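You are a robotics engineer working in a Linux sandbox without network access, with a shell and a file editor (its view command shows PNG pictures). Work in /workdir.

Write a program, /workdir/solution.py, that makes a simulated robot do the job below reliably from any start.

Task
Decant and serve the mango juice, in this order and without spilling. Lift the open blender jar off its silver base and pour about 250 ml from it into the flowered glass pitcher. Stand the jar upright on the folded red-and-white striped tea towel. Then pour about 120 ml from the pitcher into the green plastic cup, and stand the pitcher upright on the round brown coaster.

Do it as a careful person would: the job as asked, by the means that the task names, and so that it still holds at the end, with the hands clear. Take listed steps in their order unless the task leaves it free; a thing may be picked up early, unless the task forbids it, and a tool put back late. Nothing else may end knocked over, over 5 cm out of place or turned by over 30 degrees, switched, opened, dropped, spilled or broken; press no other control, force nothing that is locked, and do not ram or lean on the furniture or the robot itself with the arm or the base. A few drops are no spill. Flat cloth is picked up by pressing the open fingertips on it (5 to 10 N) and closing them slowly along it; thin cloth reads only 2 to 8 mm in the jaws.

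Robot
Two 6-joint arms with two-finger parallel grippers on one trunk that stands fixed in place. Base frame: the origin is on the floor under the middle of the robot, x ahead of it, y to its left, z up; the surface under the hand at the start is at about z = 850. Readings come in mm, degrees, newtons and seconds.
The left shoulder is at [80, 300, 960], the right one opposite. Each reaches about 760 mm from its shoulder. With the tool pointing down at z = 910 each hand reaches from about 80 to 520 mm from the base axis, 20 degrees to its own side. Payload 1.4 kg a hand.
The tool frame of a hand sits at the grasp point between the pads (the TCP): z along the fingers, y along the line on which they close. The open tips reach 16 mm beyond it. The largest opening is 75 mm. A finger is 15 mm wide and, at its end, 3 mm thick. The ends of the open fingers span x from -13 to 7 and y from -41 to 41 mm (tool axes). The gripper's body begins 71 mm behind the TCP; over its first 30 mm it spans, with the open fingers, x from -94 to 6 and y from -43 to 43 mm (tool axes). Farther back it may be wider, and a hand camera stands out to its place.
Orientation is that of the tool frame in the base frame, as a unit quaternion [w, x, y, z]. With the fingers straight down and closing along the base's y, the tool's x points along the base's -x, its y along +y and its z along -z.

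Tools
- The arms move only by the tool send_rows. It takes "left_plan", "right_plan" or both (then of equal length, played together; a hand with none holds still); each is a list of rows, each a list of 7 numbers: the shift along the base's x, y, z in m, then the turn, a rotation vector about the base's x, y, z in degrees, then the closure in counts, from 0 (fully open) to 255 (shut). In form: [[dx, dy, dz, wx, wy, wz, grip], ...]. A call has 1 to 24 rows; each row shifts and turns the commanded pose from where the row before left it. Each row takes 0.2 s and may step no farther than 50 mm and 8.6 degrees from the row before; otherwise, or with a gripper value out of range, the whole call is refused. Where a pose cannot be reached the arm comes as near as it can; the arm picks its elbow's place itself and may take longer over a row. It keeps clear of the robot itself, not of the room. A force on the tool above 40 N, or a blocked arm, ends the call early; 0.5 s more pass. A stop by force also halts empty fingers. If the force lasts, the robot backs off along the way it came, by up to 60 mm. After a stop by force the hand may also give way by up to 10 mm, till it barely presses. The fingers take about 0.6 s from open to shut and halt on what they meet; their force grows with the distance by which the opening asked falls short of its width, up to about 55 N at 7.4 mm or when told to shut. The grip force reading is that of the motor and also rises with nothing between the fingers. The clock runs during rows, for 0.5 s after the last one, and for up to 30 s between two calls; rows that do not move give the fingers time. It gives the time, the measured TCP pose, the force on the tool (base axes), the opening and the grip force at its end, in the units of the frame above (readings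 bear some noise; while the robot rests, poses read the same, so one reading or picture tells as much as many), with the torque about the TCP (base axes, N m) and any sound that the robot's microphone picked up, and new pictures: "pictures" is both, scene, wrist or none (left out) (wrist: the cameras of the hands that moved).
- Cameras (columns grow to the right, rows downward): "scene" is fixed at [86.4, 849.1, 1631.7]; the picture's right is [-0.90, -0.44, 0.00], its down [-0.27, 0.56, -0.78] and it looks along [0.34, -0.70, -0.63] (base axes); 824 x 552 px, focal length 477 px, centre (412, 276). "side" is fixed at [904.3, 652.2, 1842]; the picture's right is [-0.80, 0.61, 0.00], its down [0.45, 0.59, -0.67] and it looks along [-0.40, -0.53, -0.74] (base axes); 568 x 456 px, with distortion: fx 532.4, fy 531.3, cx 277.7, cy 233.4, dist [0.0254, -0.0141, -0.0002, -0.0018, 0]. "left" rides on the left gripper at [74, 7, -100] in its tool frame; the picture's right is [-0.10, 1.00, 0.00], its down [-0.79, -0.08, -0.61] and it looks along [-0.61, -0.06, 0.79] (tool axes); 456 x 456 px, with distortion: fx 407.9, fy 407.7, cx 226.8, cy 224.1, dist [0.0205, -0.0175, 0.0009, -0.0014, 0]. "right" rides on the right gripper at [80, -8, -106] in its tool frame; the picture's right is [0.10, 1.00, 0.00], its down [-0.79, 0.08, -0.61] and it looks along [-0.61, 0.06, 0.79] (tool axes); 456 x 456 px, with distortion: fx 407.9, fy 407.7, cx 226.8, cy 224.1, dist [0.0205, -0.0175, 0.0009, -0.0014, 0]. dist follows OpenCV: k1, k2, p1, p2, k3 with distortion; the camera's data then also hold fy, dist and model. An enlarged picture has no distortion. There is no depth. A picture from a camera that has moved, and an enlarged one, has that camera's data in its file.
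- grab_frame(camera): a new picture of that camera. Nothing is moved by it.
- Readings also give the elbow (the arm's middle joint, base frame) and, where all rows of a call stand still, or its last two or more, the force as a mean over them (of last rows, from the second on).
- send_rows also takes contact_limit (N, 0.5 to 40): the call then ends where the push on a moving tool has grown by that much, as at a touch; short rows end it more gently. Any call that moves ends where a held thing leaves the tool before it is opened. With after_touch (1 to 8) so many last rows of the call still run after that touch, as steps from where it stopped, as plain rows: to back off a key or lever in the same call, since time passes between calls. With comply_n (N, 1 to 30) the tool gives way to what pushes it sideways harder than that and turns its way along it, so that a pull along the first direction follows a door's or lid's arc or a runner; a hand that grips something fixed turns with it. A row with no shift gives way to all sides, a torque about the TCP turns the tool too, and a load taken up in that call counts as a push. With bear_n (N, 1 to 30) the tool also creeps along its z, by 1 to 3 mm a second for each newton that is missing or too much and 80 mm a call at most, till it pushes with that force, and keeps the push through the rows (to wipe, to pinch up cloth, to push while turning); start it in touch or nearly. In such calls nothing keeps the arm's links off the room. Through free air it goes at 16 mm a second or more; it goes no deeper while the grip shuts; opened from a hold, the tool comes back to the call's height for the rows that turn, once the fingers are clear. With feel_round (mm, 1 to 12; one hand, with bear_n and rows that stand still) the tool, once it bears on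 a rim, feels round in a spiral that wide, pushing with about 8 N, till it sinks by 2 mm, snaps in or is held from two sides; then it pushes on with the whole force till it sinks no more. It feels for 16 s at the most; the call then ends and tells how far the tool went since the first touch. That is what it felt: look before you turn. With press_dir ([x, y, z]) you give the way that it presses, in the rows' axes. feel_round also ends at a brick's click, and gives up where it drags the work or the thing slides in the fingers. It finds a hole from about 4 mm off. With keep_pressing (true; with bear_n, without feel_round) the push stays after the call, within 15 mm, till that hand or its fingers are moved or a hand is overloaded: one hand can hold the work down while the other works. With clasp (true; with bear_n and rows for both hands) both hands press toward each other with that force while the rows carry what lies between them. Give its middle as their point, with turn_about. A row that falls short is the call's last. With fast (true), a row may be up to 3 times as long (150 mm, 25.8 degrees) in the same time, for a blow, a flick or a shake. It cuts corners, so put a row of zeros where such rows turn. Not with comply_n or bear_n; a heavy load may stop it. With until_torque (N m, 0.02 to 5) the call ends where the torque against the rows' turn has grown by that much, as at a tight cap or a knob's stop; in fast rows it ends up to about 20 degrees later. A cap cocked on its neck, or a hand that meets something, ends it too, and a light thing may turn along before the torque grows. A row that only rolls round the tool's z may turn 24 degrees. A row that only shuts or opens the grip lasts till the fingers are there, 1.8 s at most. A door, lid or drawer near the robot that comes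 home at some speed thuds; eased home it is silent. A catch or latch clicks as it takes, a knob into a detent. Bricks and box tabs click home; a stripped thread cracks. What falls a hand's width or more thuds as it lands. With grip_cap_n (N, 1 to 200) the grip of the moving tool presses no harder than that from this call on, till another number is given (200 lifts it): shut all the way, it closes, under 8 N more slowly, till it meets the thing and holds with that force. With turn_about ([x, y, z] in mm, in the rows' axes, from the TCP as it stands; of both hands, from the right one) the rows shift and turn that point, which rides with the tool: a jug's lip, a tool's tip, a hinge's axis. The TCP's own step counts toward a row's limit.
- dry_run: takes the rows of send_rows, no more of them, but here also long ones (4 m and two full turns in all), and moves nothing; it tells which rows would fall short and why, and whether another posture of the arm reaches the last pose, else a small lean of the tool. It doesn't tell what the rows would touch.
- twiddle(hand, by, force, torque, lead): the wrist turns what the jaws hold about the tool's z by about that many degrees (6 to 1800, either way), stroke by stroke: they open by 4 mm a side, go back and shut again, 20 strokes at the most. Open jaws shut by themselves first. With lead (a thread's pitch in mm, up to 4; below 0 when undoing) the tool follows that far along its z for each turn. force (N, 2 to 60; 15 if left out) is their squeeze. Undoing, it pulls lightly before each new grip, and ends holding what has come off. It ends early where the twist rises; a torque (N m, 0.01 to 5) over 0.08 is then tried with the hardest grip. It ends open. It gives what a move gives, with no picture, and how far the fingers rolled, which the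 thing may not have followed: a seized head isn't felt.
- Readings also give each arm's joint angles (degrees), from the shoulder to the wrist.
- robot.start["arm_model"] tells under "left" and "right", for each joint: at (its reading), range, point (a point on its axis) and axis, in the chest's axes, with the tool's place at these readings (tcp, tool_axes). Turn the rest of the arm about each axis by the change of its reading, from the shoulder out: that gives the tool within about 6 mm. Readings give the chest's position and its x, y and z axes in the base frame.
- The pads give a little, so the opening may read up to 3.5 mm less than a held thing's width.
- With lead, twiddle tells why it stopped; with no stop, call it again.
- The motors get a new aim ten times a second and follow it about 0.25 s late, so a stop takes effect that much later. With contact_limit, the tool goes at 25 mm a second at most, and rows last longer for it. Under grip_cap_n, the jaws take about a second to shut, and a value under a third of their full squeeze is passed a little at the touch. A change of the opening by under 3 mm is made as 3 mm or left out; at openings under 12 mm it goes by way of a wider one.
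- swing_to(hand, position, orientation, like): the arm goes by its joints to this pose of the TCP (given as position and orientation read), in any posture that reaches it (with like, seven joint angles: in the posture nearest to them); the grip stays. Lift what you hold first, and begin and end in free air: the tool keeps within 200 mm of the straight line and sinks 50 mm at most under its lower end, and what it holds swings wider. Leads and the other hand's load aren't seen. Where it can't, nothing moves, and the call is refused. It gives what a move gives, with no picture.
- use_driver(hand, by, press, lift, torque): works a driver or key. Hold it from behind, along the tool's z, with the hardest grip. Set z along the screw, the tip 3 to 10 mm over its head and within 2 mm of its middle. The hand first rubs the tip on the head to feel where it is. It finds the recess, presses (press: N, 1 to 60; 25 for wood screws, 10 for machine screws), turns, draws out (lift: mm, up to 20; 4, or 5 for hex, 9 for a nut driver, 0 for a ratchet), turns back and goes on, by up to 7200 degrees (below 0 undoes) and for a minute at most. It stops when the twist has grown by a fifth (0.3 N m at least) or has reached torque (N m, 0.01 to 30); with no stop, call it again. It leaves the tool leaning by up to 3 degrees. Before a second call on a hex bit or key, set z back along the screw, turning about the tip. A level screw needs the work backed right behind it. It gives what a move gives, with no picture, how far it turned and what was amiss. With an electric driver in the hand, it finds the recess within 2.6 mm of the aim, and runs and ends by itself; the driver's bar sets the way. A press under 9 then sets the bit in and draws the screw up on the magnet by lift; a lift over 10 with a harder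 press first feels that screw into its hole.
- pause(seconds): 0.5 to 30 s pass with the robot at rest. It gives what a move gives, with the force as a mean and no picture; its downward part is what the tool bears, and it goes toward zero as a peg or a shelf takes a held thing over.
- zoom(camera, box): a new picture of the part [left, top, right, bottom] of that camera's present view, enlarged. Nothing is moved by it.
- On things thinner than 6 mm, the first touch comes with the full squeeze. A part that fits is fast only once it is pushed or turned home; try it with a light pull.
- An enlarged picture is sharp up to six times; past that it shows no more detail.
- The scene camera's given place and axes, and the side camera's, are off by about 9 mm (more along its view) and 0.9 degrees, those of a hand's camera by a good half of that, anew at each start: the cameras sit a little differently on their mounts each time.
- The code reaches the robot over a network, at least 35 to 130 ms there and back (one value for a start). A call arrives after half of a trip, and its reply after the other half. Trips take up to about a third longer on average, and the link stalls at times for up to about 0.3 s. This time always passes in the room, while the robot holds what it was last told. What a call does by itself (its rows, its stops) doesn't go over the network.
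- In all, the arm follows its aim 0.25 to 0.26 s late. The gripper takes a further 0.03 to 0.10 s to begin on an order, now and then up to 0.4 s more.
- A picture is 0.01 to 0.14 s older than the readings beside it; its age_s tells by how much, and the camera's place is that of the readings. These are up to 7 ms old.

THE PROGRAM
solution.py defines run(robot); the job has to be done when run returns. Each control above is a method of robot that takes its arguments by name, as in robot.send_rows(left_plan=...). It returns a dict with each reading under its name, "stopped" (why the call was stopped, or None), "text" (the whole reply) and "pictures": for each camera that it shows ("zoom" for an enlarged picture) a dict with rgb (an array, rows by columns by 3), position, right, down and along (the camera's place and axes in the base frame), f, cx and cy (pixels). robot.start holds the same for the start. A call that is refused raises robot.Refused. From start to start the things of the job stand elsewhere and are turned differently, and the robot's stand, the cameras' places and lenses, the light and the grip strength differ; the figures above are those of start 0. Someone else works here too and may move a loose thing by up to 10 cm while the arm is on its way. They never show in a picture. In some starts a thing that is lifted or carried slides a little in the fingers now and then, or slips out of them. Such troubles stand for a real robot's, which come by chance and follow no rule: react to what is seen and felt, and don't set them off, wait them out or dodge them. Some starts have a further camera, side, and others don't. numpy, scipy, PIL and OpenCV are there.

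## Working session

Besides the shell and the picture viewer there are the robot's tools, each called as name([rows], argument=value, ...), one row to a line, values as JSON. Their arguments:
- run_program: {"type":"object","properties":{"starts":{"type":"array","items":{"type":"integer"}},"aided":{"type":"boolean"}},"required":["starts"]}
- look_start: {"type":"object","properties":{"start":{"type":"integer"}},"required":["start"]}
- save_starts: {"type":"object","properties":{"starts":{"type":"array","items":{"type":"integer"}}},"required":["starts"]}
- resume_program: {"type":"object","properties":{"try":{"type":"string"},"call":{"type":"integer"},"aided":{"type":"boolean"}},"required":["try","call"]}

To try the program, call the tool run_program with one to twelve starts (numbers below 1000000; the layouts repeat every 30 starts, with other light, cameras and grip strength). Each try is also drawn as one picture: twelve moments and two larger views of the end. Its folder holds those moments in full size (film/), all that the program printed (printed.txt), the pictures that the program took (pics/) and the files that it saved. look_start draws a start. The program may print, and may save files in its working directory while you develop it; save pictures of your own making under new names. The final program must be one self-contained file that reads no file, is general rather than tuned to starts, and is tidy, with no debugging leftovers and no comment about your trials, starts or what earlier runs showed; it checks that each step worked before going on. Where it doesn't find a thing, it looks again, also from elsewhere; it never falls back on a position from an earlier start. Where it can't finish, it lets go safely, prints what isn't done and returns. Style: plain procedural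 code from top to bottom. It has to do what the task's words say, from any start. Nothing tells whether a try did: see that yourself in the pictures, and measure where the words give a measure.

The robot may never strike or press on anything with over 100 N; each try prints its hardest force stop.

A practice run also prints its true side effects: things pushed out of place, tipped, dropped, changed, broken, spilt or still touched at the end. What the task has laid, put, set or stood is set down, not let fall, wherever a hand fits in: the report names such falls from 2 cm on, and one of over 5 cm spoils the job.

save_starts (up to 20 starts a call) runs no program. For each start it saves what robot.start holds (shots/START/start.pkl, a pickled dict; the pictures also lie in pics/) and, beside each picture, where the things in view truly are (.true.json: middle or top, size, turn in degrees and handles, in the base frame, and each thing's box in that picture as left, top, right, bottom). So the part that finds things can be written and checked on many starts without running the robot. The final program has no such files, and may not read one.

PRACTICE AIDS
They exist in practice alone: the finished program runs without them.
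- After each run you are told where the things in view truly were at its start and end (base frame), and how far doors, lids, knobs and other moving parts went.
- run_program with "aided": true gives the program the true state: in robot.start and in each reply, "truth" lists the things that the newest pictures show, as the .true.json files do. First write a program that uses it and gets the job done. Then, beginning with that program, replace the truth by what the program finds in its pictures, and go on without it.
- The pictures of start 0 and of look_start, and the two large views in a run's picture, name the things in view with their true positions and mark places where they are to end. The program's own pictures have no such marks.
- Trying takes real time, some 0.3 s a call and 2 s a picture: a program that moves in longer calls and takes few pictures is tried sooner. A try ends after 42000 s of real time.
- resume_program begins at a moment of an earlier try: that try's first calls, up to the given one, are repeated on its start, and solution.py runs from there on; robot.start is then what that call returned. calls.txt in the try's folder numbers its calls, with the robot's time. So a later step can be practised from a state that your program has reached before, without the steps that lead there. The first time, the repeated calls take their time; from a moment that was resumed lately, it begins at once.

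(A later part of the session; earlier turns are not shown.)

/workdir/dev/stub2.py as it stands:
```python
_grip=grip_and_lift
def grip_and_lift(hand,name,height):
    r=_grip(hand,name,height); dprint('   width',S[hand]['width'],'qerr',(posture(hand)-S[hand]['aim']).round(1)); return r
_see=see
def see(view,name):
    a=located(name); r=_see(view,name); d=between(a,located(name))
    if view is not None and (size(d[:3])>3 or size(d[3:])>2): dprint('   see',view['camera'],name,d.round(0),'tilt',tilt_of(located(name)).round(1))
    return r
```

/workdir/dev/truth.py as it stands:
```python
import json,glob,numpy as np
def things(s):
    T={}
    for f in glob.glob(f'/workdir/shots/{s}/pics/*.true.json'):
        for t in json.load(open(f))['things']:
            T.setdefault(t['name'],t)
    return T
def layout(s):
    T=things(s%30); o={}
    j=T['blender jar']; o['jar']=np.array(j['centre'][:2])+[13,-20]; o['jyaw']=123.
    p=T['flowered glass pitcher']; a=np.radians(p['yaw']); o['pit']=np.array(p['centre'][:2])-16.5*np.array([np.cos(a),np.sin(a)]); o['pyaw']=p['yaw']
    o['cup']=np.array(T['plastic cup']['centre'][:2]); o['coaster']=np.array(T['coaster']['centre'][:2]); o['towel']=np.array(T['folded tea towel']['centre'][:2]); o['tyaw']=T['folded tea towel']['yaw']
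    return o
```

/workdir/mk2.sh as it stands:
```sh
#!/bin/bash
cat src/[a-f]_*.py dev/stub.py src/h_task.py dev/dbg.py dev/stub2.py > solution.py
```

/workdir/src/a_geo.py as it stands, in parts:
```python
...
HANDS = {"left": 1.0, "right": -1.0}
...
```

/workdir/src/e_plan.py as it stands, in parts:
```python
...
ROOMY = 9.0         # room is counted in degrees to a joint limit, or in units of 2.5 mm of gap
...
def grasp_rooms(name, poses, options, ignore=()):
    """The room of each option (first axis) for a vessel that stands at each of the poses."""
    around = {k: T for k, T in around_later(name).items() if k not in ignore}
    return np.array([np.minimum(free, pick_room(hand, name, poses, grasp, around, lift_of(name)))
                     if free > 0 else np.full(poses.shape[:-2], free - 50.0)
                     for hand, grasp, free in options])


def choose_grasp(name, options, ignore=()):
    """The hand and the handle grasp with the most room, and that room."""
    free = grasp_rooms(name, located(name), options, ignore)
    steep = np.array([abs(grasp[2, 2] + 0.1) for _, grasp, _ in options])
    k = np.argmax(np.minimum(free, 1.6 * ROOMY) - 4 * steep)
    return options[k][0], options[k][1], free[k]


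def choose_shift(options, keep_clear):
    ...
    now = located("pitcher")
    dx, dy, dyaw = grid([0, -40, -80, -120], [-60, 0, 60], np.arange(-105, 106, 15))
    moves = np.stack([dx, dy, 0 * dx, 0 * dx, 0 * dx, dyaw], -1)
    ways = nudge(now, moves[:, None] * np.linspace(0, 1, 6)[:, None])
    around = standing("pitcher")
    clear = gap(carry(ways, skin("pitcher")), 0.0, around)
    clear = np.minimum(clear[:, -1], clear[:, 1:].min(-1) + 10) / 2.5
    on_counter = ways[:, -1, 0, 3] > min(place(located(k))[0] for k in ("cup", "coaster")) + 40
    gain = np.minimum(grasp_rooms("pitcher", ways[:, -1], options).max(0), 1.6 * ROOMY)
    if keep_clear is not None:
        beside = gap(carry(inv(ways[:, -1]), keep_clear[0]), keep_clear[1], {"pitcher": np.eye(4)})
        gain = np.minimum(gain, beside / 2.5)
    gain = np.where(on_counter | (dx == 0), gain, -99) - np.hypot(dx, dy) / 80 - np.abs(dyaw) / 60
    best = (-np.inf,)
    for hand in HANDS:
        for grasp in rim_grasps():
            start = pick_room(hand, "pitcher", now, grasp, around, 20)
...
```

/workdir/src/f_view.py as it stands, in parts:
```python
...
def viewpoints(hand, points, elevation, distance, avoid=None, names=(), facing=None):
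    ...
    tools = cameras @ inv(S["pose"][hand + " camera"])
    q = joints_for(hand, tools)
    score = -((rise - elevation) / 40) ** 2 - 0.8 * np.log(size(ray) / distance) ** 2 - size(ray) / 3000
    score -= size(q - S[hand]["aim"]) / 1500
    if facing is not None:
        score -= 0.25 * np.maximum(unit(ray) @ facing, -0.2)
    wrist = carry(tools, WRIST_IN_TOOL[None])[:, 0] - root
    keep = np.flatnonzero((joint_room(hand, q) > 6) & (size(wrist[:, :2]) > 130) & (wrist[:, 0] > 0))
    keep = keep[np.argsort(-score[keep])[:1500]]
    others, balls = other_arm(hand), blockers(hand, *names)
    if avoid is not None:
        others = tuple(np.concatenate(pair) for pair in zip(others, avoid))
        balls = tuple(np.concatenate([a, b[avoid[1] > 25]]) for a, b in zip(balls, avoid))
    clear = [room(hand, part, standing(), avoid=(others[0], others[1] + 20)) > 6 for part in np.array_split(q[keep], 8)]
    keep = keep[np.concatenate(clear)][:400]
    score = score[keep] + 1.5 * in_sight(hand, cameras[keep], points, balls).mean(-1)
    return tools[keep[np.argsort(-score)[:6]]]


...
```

```bash
cd /workdir && sed -i 's/keep = keep\[np.argsort(-score\[keep\])\[:1500\]\]/keep = keep[np.argsort(-score[keep])]/; s/np.array_split(q\[keep\], 8)/np.array_split(q[keep], 24)/' src/f_view.py && python3 - <<'E'
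s=open('/workdir/src/e_plan.py').read()
s=s.replace('''    steep = np.array([abs(grasp[2, 2] + 0.1) for _, grasp, _ in options])
    k = np.argmax(np.minimum(free, 1.6 * ROOMY) - 4 * steep)''','''    k = np.argmax(np.minimum(free, 1.6 * ROOMY) + liking(options))''')
s=s.replace('''def choose_grasp(''','''def liking(options):
    """Better is a nearly level grasp that turns the spout toward the other hand's camera."""
    return np.array([-4 * abs(grasp[2, 2] + 0.1) - 3 * (grasp[1, 2] * HANDS[hand] > 0)
                     for hand, grasp, _ in options])


def choose_grasp(''')
s=s.replace('''np.minimum(grasp_rooms("pitcher", ways[:, -1], options).max(0), 1.6 * ROOMY)''','''(np.minimum(grasp_rooms("pitcher", ways[:, -1], options), ROOMY) + liking(options)[:, None]).max(0)''')
open('/workdir/src/e_plan.py','w').write(s)
E
./mk2.sh; python3 dev/fake.py $(seq 0 29) 2>&1 | cut -c1-200
```

```text
0  | r vis0.95 el20 d484 | r vis0.97 el22 d530 | l vis0.92 el45 d417 | l vis0.94 el27 d301 
1  | l vis0.97 el19 d521 | l vis0.61 el22 d416 | l vis0.97 el32 d553 | l vis0.94 el26 d410 
2  | r vis0.95 el18 d465 | r vis0.99 el20 d487 | l vis0.84 el28 d450 | l vis0.69 el15 d450 
3  | r vis0.94 el23 d482 | r vis0.91 el31 d436 | r vis0.96 el51 d373 | r vis0.96 el22 d413 
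4  | r vis0.98 el26 d494 | r vis0.95 el24 d444 | l vis0.97 el44 d404 | l vis0.85 el22 d307 
5  | r vis0.92 el17 d470 | r vis0.92 el20 d413 | r vis0.96 el53 d375 | r vis1.00 el20 d421 
6  | r vis0.96 el21 d497 | r vis0.92 el27 d414 | r vis0.96 el52 d320 | r vis1.00 el20 d377 
7  | r vis0.96 el26 d493 | r vis0.96 el21 d460 | l vis0.97 el50 d358 | l vis0.93 el24 d347 
8  | l vis0.97 el18 d539 | l Falsevis0.01 el45 d351 | l vis0.80 el29 d526 | l vis0.70 el25 d422 ['[120 t151] < move_to_look False']
9  | r vis0.92 el25 d459 | r vis0.96 el21 d397 | r vis0.96 el51 d305 | r vis1.00 el21 d451 
10  | r vis0.91 el22 d411 | r vis0.99 el19 d517 | r vis0.96 el54 d373 | r vis1.00 el20 d355 
11  | r vis0.92 el27 d440 | r vis0.97 el25 d482 | l vis0.96 el47 d370 | l vis0.94 el23 d401 
12  | r vis0.95 el21 d485 | r vis0.91 el23 d453 | r vis0.97 el49 d398 | r vis0.99 el26 d397 
   jump left ['stand', 'rest', 'travel']
13  | r vis0.93 el23 d438 | r vis0.99 el20 d483 | r vis0.97 el44 d352 | r vis0.99 el21 d381 
   jump left ['stand', 'rest', 'travel']
14  | r vis0.92 el24 d492 | r vis0.97 el19 d482 | r vis0.94 el54 d345 | r vis0.99 el23 d423 
15  | r vis0.94 el16 d456 | r vis1.00 el24 d557 | r vis0.97 el47 d360 | r vis0.99 el21 d370 
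16  | r vis0.90 el21 d469 | r vis1.00 el31 d500 | l vis0.98 el41 d360 | l vis0.91 el37 d358 
17  | r vis0.91 el26 d456 | r vis0.92 el28 d440 | r vis0.96 el50 d411 | r vis1.00 el16 d386 
18  | r vis0.97 el16 d479 | r vis0.99 el19 d455 | l vis0.96 el45 d345 | l vis0.94 el23 d357 
19  | r vis0.97 el21 d525 | r vis0.99 el18 d633 | r vis0.97 el49 d336 | r vis1.00 el23 d343 
20  | r vis0.96 el21 d518 | r vis0.92 el25 d519 | l vis0.90 el47 d352 | l vis0.91 el26 d310 
   jump left ['stand', 'rest', 'travel']
21  | r vis0.94 el19 d500 | r vis0.96 el21 d459 | r vis0.94 el51 d341 | r vis1.00 el20 d399 
22  | l vis0.94 el21 d513 | l Falsevis0.00 el40 d384 | l vis0.80 el34 d529 | l vis0.68 el27 d453 ['[98 t116] < move_to_look False']
23  | l vis0.97 el13 d535 | l Falsevis0.00 el46 d346 | r vis0.90 el47 d360 | r vis0.96 el19 d341 ['[121 t148] < move_to_look False']
24  | r vis0.93 el26 d460 | r vis0.99 el26 d483 | r vis0.96 el50 d336 | r vis0.98 el25 d375 
25  | r vis0.94 el19 d474 | r vis0.93 el30 d531 | l vis0.94 el54 d367 | l vis1.00 el18 d354 
26  | r vis0.92 el27 d442 | r vis0.95 el26 d476 | r vis0.95 el52 d351 | r vis1.00 el21 d446 
   jump left ['stand', 'rest', 'travel']
27  | r vis0.94 el21 d484 | r vis0.93 el19 d526 | l vis0.87 el21 d460 | l Falsevis0.00 el43 d358 ['[189 t241] < move_to_look False']
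28  | r vis0.97 el22 d485 | r vis0.95 el25 d470 | l vis0.97 el50 d353 | l vis1.00 el21 d335 
29  | l vis0.96 el25 d535 | l vis0.68 el29 d361 | l vis0.92 el33 d586 | l vis0.95 el23 d410 
```

```bash
cd /workdir && ls -la . src dev | head -80 && cat mk2.sh && wc -l src/*.py dev/*.py && cat src/a_geo.py src/b_shapes.py
```

```text
.:
total 108
drwxr-xr-x  9 agent agent  4096 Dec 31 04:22 .
drwxr-xr-x 22 root  root   4096 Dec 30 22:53 ..
drwxr-xr-x  2 agent agent  4096 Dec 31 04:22 dev
-rwxr-xr-x  1 agent agent   171 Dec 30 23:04 mk.sh
-rwxr-xr-x  1 agent agent    95 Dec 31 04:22 mk2.sh
-rw-r--r--  1 agent agent   731 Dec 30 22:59 mont.py
drwxr-xr-x  2 agent agent  4096 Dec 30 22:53 pics
-rwxr-xr-x  1 agent agent   125 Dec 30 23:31 pr.sh
drwxr-xr-x 15 agent agent  4096 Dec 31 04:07 runs
drwxr-xr-x 32 agent agent  4096 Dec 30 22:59 shots
-rw-r--r--  1 agent agent 50642 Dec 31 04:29 solution.py
drwxr-xr-x  2 agent agent  4096 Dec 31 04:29 src
drwxr-xr-x  3 agent agent  4096 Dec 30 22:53 start0
-rw-r--r--  1 agent agent   735 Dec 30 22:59 tab.py
drwxr-xr-x  2 agent agent  4096 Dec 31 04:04 v

dev:
total 116
drwxr-xr-x 2 agent agent 4096 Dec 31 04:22 .
drwxr-xr-x 9 agent agent 4096 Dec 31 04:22 ..
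-rw-r--r-- 1 agent agent 3321 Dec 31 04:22 dbg.py
-rw-r--r-- 1 agent agent 1067 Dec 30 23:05 e1.py
-rw-r--r-- 1 agent agent 2108 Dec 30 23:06 e2.py
-rw-r--r-- 1 agent agent 1099 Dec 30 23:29 e3.py
-rw-r--r-- 1 agent agent 1270 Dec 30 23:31 e4.py
-rw-r--r-- 1 agent agent 1959 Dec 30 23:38 e5.py
-rw-r--r-- 1 agent agent 1789 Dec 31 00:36 e6.py
-rw-r--r-- 1 agent agent 1834 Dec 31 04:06 e7.py
-rw-r--r-- 1 agent agent 2413 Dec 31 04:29 fake.py
-rw-r--r-- 1 agent agent 1225 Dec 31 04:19 fing.py
-rw-r--r-- 1 agent agent  962 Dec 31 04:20 fing2.py
-rw-r--r-- 1 agent agent  948 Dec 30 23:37 fric.py
-rw-r--r-- 1 agent agent  429 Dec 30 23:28 jl.py
-rw-r--r-- 1 agent agent 2956 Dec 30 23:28 kin.py
-rw-r--r-- 1 agent agent  182 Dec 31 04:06 lay.py
-rw-r--r-- 1 agent agent 6330 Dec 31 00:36 mot.py
-rw-r--r-- 1 agent agent  729 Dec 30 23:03 reach1.py
-rw-r--r-- 1 agent agent  793 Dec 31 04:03 reach2.py
-rw-r--r-- 1 agent agent 2485 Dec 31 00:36 st.py
-rw-r--r-- 1 agent agent  522 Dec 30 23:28 stiff.py
-rw-r--r-- 1 agent agent 1313 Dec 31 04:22 stub.py
-rw-r--r-- 1 agent agent  439 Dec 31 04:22 stub2.py
-rw-r--r-- 1 agent agent 1192 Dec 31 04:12 t_geo.py
-rw-r--r-- 1 agent agent 1863 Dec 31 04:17 t_plan.py
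-rw-r--r-- 1 agent agent  706 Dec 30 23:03 truth.py
-rw-r--r-- 1 agent agent 1445 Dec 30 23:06 vis.py

src:
total 68
drwxr-xr-x 2 agent agent  4096 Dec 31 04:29 .
drwxr-xr-x 9 agent agent  4096 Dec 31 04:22 ..
-rw-r--r-- 1 agent agent  7274 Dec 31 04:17 a_geo.py
-rw-r--r-- 1 agent agent  4828 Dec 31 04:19 b_shapes.py
-rw-r--r-- 1 agent agent  4189 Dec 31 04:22 c_know.py
-rw-r--r-- 1 agent agent  3553 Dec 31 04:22 d_move.py
-rw-r--r-- 1 agent agent 10489 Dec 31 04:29 e_plan.py
-rw-r--r-- 1 agent agent  5171 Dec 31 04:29 f_view.py
-rw-r--r-- 1 agent agent 10065 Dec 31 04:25 h_task.py
#!/bin/bash
cat src/[a-f]_*.py dev/stub.py src/h_task.py dev/dbg.py dev/stub2.py > solution.py
  194 src/a_geo.py
  116 src/b_shapes.py
  117 src/c_know.py
   86 src/d_move.py
  233 src/e_plan.py
  103 src/f_view.py
  252 src/h_task.py
   57 dev/dbg.py
   24 dev/e1.py
   34 dev/e2.py
   20 dev/e3.py
   26 dev/e4.py
   30 dev/e5.py
   28 dev/e6.py
   30 dev/e7.py
   43 dev/fake.py
   21 dev/fing.py
   18 dev/fing2.py
   22 dev/fric.py
    8 dev/jl.py
   65 dev/kin.py
    4 dev/lay.py
  119 dev/mot.py
   18 dev/reach1.py
   15 dev/reach2.py
    1 dev/st.py
   13 dev/stiff.py
   30 dev/stub.py
    8 dev/stub2.py
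   19 dev/t_geo.py
   26 dev/t_plan.py
   13 dev/truth.py
   25 dev/vis.py
 1818 total
"""Decant juice from the blender jar into the pitcher, then serve a cup of it.

Lengths are in mm, angles in degrees, forces in N and volumes in ml.  Poses are 4 x 4
matrices; most functions take whole arrays of them.  A thing's frame has its origin under
the middle of its foot, z along its axis and x toward its handle.
"""
import cv2
import numpy as np
from scipy.spatial.transform import Rotation

JAR_POUR = 250.0
CUP_POUR = 120.0
COUNTER = 850.0
HANDS = {"left": 1.0, "right": -1.0}
OTHER = {"left": "right", "right": "left"}
UP = np.array([0.0, 0.0, 1.0])

S = {}      # what the program knows and has commanded; filled by run()


class GiveUp(Exception):
    """A step cannot be done safely."""


# ---------------------------------------------------------------- poses

def shift(x=0.0, y=0.0, z=0.0):
    xyz = np.stack(np.broadcast_arrays(x, y, z), -1)
    T = np.tile(np.eye(4), xyz.shape[:-1] + (1, 1))
    T[..., :3, 3] = xyz
    return T


def turn(axis, angle):
    a = np.radians(angle)
    i, j = ("xyz".index(axis) + 1) % 3, ("xyz".index(axis) + 2) % 3
    T = np.tile(np.eye(4), np.shape(a) + (1, 1))
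    T[..., i, i] = T[..., j, j] = np.cos(a)
    T[..., j, i], T[..., i, j] = np.sin(a), -np.sin(a)
    return T


def inv(T):
    return np.linalg.inv(T)


def place(T):
    return T[..., :3, 3]


def carry(T, points):
    """Points (n, 3) of the frame T, in the outer frame."""
    return np.asarray(points, float) @ np.swapaxes(T[..., :3, :3], -1, -2) + T[..., None, :3, 3]


def nudge(T, d):
    """T shifted by d[:3] and turned about its own origin by the rotation vector d[3:]."""
    d = np.asarray(d, float)
    R = Rotation.from_rotvec(np.radians(d[..., 3:]).reshape(-1, 3)).as_matrix()
    out = shift(*np.moveaxis(place(T) + d[..., :3], -1, 0))
    out[..., :3, :3] = R.reshape(d.shape[:-1] + (3, 3)) @ T[..., :3, :3]
    return out


def between(A, B):
    """The d for which nudge(A, d) is B."""
    R = B[..., :3, :3] @ np.swapaxes(A[..., :3, :3], -1, -2)
    w = Rotation.from_matrix(R.reshape(-1, 3, 3)).as_rotvec().reshape(R.shape[:-1])
    return np.concatenate([place(B) - place(A), np.degrees(w)], -1)


def blend(A, B, n=12):
    return nudge(A, np.linspace(0, 1, n)[:, None] * between(A, B))


def size(v):
    return np.linalg.norm(v, axis=-1)


def unit(v):
    return v / np.maximum(size(v), 1e-9)[..., None]


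def yaw_of(T):
    return np.degrees(np.arctan2(T[..., 1, 0], T[..., 0, 0]))


def tilt_of(T):
    return np.degrees(np.arccos(np.clip(T[..., 2, 2], -1, 1)))


def upright(point, yaw):
    return shift(*np.moveaxis(np.asarray(point, float), -1, 0)) @ turn("z", yaw)


def ring(r, z, n=12):
    a = np.arange(n) * 2 * np.pi / n
    return np.stack([r * np.cos(a), r * np.sin(a), np.full(n, float(z))], -1)


def grid(*values):
    return [v.ravel() for v in np.meshgrid(*values, indexing="ij")]


def pointing(yaw, pitch):
    """The tool with its fingers toward yaw and pitch below level, its camera underneath."""
    return turn("z", yaw) @ turn("y", 90.0 + np.asarray(pitch))


# ---------------------------------------------------------------- the arms

ARM_ROOT = np.array([60.0, 300.0, 960.0])
SHOULDER, UPPER_ARM, FOREARM, WRIST = 20.0, 264.0, 252.3, 74.0
WRIST_IN_TOOL = np.array([-43.7, 0.0, -166.4])
ELBOW_STRAIGHT = 13.76
JOINT_LOW = np.array([-148, -88, -90, -88, 2, -118.0])
JOINT_HIGH = np.array([173, 118, 175, 88, 178, 118.0])
STIFFNESS = np.radians([80, 80, 80, 10, 10, 10.0]) * 1000      # N mm per degree
FRICTION = np.array([0.12, 0.4, 0.5, 0.42, 0.3, 0.3])          # degrees of lag
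FRICTION_PER_SAG = np.array([0, 0.09, 0.07, 0.025, 0.025, 0.015])
NO_LOAD = np.zeros(4)       # a load is (weight * its place in the tool frame, weight)

# Balls (x, y, z, radius) round the hand in the tool frame: fingers, body, wrist and camera.
HAND_BALLS = np.array([
    [-5, 0, -4, 30], [-18, 30, -52, 36], [-18, -30, -52, 36], [-22, 0, -86, 46],
    [-66, 0, -86, 46], [-44, 0, -128, 38], [-44, 0, -166, 44], [12, 0, -130, 14],
    [45, 0, -120, 14], [78, 0, -110, 22.0]])
FINGER_BALLS = 5


def joints_for(hand, T):
    """Joint angles for a tool pose; beyond reach, the elbow's angle falls under straight."""
    s = HANDS[hand]
    x, y, z = T[..., :3, 0], T[..., :3, 1], T[..., :3, 2]
    d = carry(T, WRIST_IN_TOOL[None])[..., 0, :] - ARM_ROOT * [1, s, 1]
    swing = np.arctan2(d[..., 1], d[..., 0])
    out = np.stack([np.cos(swing), np.sin(swing), 0 * swing], -1)
    pitch = np.arctan2((z * out).sum(-1), z[..., 2])
    pitch = np.where(pitch < -1.0, pitch + 2 * np.pi, pitch)
    r = np.hypot(d[..., 0], d[..., 1]) - SHOULDER - WRIST * np.sin(pitch)
    h = d[..., 2] - WRIST * np.cos(pitch)
    c = (r * r + h * h - UPPER_ARM ** 2 - FOREARM ** 2) / (2 * UPPER_ARM * FOREARM)
    elbow = np.arccos(np.clip(c, -1, 1)) - np.maximum(c - 1, 0)
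    q2 = np.arctan2(r, h) - np.arctan2(FOREARM * np.sin(elbow), UPPER_ARM + FOREARM * np.cos(elbow))
    q3 = elbow + np.radians(ELBOW_STRAIGHT)
    q5 = np.pi / 2 + s * np.arcsin(np.clip((z * np.cross(UP, out)).sum(-1), -1, 1))
    under = out * np.cos(pitch)[..., None] - UP * np.sin(pitch)[..., None]
    q6 = s * np.arctan2((under * y).sum(-1), (under * x).sum(-1))
    return np.degrees(np.stack([-s * swing, q2, q3, pitch - q2 - q3, q5, q6], -1))


def arm_frames(hand, q):
    """The frames of the six joints and of the tool."""
    s = HANDS[hand]
    root = shift(*(ARM_ROOT * [1, s, 1])) @ turn("z", -s * q[..., 0])
    shoulder = root @ shift(SHOULDER) @ turn("y", q[..., 1])
    elbow = shoulder @ shift(z=UPPER_ARM) @ turn("y", q[..., 2] - ELBOW_STRAIGHT)
    pitch = elbow @ shift(z=FOREARM) @ turn("y", q[..., 3] + ELBOW_STRAIGHT)
    yaw = pitch @ shift(z=WRIST) @ turn("x", -s * (q[..., 4] - 90))
    roll = yaw @ turn("z", -s * q[..., 5])
    return root, shoulder, elbow, pitch, yaw, roll, roll @ shift(*-WRIST_IN_TOOL)


def tool_at(hand, q):
    return arm_frames(hand, q)[-1]


def sag(hand, q, load):
    """How far each joint must be commanded beyond its aim to bear a load."""
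    s = HANDS[hand]
    *frames, tool = arm_frames(hand, q)
    moment = (tool[..., :3, :] @ load[..., None])[..., 0]
    torques = [sign * (F[..., :3, axis] * np.cross(moment - load[..., 3:] * place(F), UP)).sum(-1)
               for F, axis, sign in zip(frames, (2, 1, 1, 1, 0, 2), (-s, 1, 1, 1, -s, -s))]
    return np.stack(torques, -1) / STIFFNESS


def joint_room(hand, q, load=NO_LOAD):
    """Degrees left to the joint limits with this load, or the reach left in steps of 1.5 mm."""
    both = np.stack([q, q + sag(hand, q, load)]) if load[3] else q[None]
    bend = q[..., 2] - ELBOW_STRAIGHT
    reach = np.where(bend > 0, bend ** 2 / 51, bend / 0.44)
    return np.minimum(np.minimum(both - JOINT_LOW, JOINT_HIGH - both).min((0, -1)), reach / 1.5)


def arm_balls(hand, q):
    """Centres and radii of balls that cover the hand and the arm."""
    _, shoulder, elbow, pitch, _, _, tool = arm_frames(hand, q)
    along = np.array([0.25, 0.5, 0.75, 1.0])[:, None] * UP
    centres = [carry(tool, HAND_BALLS[:, :3]), carry(pitch, [[0, 0, 37], [-58, 0, 68]]),
               carry(elbow, along * FOREARM), carry(shoulder, along * UPPER_ARM)]
    return np.concatenate(centres, -2), np.r_[HAND_BALLS[:, 3], 42, 42, 46, 36, 34, 42, 42, 42, 42, 50]


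# ---------------------------------------------------------------- the things

# Upright cones (x, bottom z, top z, bottom radius, top radius) that cover each thing.
BULK = {
    "jar": [(0, 0, 232, 53, 64), (82, 55, 232, 16, 16), (104, 55, 232, 15, 15)],
    "pitcher": [(0, 0, 165, 70, 42), (0, 165, 216, 42, 49), (-48, 195, 216, 8, 12),
                (66, 180, 207, 14, 14), (91, 100, 200, 11, 11)],
    "cup": [(0, 0, 100, 29, 38)],
    "glass": [(0, 0, 125, 35, 35)],
    "blender": [(0, 0, 112, 110, 110), (0, 112, 165, 98, 62)],
    "towel": [(0, 0, 17, 100, 100)],
    "coaster": [(0, 0, 6, 50, 50)],
}
HEIGHT = {name: max(cone[2] for cone in cones) for name, cones in BULK.items()}
JAR_SEAT = 150.0        # the jar's foot above the foot of the blender

# The inside of each vessel as (radius, z), the tip of its spout, and its weight and centre.
INSIDE = {
    "jar": [(47, 14), (50, 60), (59, 232)],
    "pitcher": [(58, 4), (65, 14), (64, 30), (38, 165), (38, 190), (44, 216)],
    "cup": [(26, 3), (35, 100)],
}
LIP = {"jar": np.array([-64.0, 0, 232]), "pitcher": np.array([-58.0, 0, 216])}
EMPTY = {"jar": (5.9, [14, 0, 85]), "pitcher": (8.2, [8, 0, 95])}
JUICE_WEIGHT = 0.0103

# Where the lip is held while tilting: (tilt, distance back from the mouth, height over it).
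POUR_PATH = {
    "jar": np.array([(0, 110, 170), (30, 70, 145), (50, 30, 98), (60, 10, 70), (70, 4, 48),
                     (80, 4, 33), (95, 4, 26)]),
    "pitcher": np.array([(0, 60, 260), (30, 50, 235), (50, 30, 180), (70, 8, 92), (80, 4, 48),
                         (88, 4, 32), (105, 4, 30)]),
}


def skin(name):
    """Points on the outside of a thing."""
    rings = [ring(r0 + (r1 - r0) * t, z0 + (z1 - z0) * t, 10 if r0 > 20 else 2) + [x, 0, 0]
             for x, z0, z1, r0, r1 in BULK[name] for t in np.linspace(0, 1, 2 + (z1 - z0) // 80)]
    return np.concatenate(rings)


def inner_radius(name, z):
    r, zs = np.array(INSIDE[name], float).T
    return np.interp(z, zs, r, left=0)


def volume_under(name, level):
    z = np.linspace(INSIDE[name][0][1], max(level, INSIDE[name][0][1]), 60)
    return np.pi * np.mean(inner_radius(name, z) ** 2) * (z[-1] - z[0]) / 1000


def level_of(name, volume):
    z = np.linspace(INSIDE[name][0][1], HEIGHT[name], 60)
    return np.interp(volume, [volume_under(name, level) for level in z], z)


def cells(name, tilt):
    """Millilitre by millilitre, the inside of a tilted vessel from its lowest place up."""
    x, z = grid(np.arange(-69, 70, 2.0), np.arange(1, HEIGHT[name], 2.0))
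    ml = 2 * np.sqrt(np.maximum(inner_radius(name, z) ** 2 - x * x, 0)) * 4 / 1000
    height = x * np.sin(np.radians(tilt)) + z * np.cos(np.radians(tilt))
    order = np.argsort(np.where(ml > 0, height, np.inf))[:np.count_nonzero(ml)]
    return np.stack([x, 0 * x, z], -1)[order], height[order], ml[order]


def kept_at(name, tilt):
    """What a vessel can still hold at this tilt."""
    _, height, ml = cells(name, tilt)
    r, z = np.array(INSIDE[name][1:], float).T
    brink = (z * np.cos(np.radians(tilt)) - r * np.sin(np.radians(tilt)))[z > 150].max()
    return ml[height < brink].sum()


def tilt_keeping(name, volume):
    tilts = np.arange(105, 30, -2.5)
    return np.interp(volume, [kept_at(name, t) for t in tilts], tilts)


def load_of(name, grasp, tilt=0.0):
    """The load on a tool that holds the vessel at the pose grasp of the vessel's frame."""
    weight, centre = EMPTY[name]
    points, _, ml = cells(name, tilt)
    juice = JUICE_WEIGHT * ml * (np.cumsum(ml) <= S["juice"][name])
    return inv(grasp) @ np.r_[weight * np.array(centre) + juice @ points, weight + juice.sum()]


def handle_grasps(name):
    """Tool poses across the handle, from either side: the jaws close toward the vessel."""
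    if name == "jar":
        side, pitch, z = grid([-90, 90], [-20, -15, -11, -8, -4, 0, 5], [108, 134])
        bar = shift(101 + 0.04 * z, 0, z) @ turn("y", 2.3)
    else:
        side, pitch, z = grid([-90, 90], np.arange(0, 31, 5), [137])
        bar = shift(93, 0, z)
    return bar @ pointing(side, pitch) @ shift(z=8)


def rim_grasps():
    """Tool poses that pinch the pitcher's rim lengthwise, away from its spout and handle."""
    spot, side, pitch = grid([-130, -110, -90, -70, -50, 50, 70, 90, 110, 130], [-1, 1], [20, 30, 40])
    lean = turn("z", spot) @ shift(40, 8 * side, 204) @ turn("y", 10)
    return lean @ pointing(90 * side, pitch)


def pouring(name, mouth, yaw, tilt):
    """The pose of a vessel at this tilt on its way to pour into the given mouth."""
    tilts, back, height = POUR_PATH[name].T
    lip = shift(np.interp(tilt, tilts, back), 0, np.interp(tilt, tilts, height))
    return upright(mouth, yaw) @ lip @ turn("y", -np.asarray(tilt)) @ shift(*-LIP[name])


def top_of(name):
    return place(located(name)) + HEIGHT[name] * UP
```

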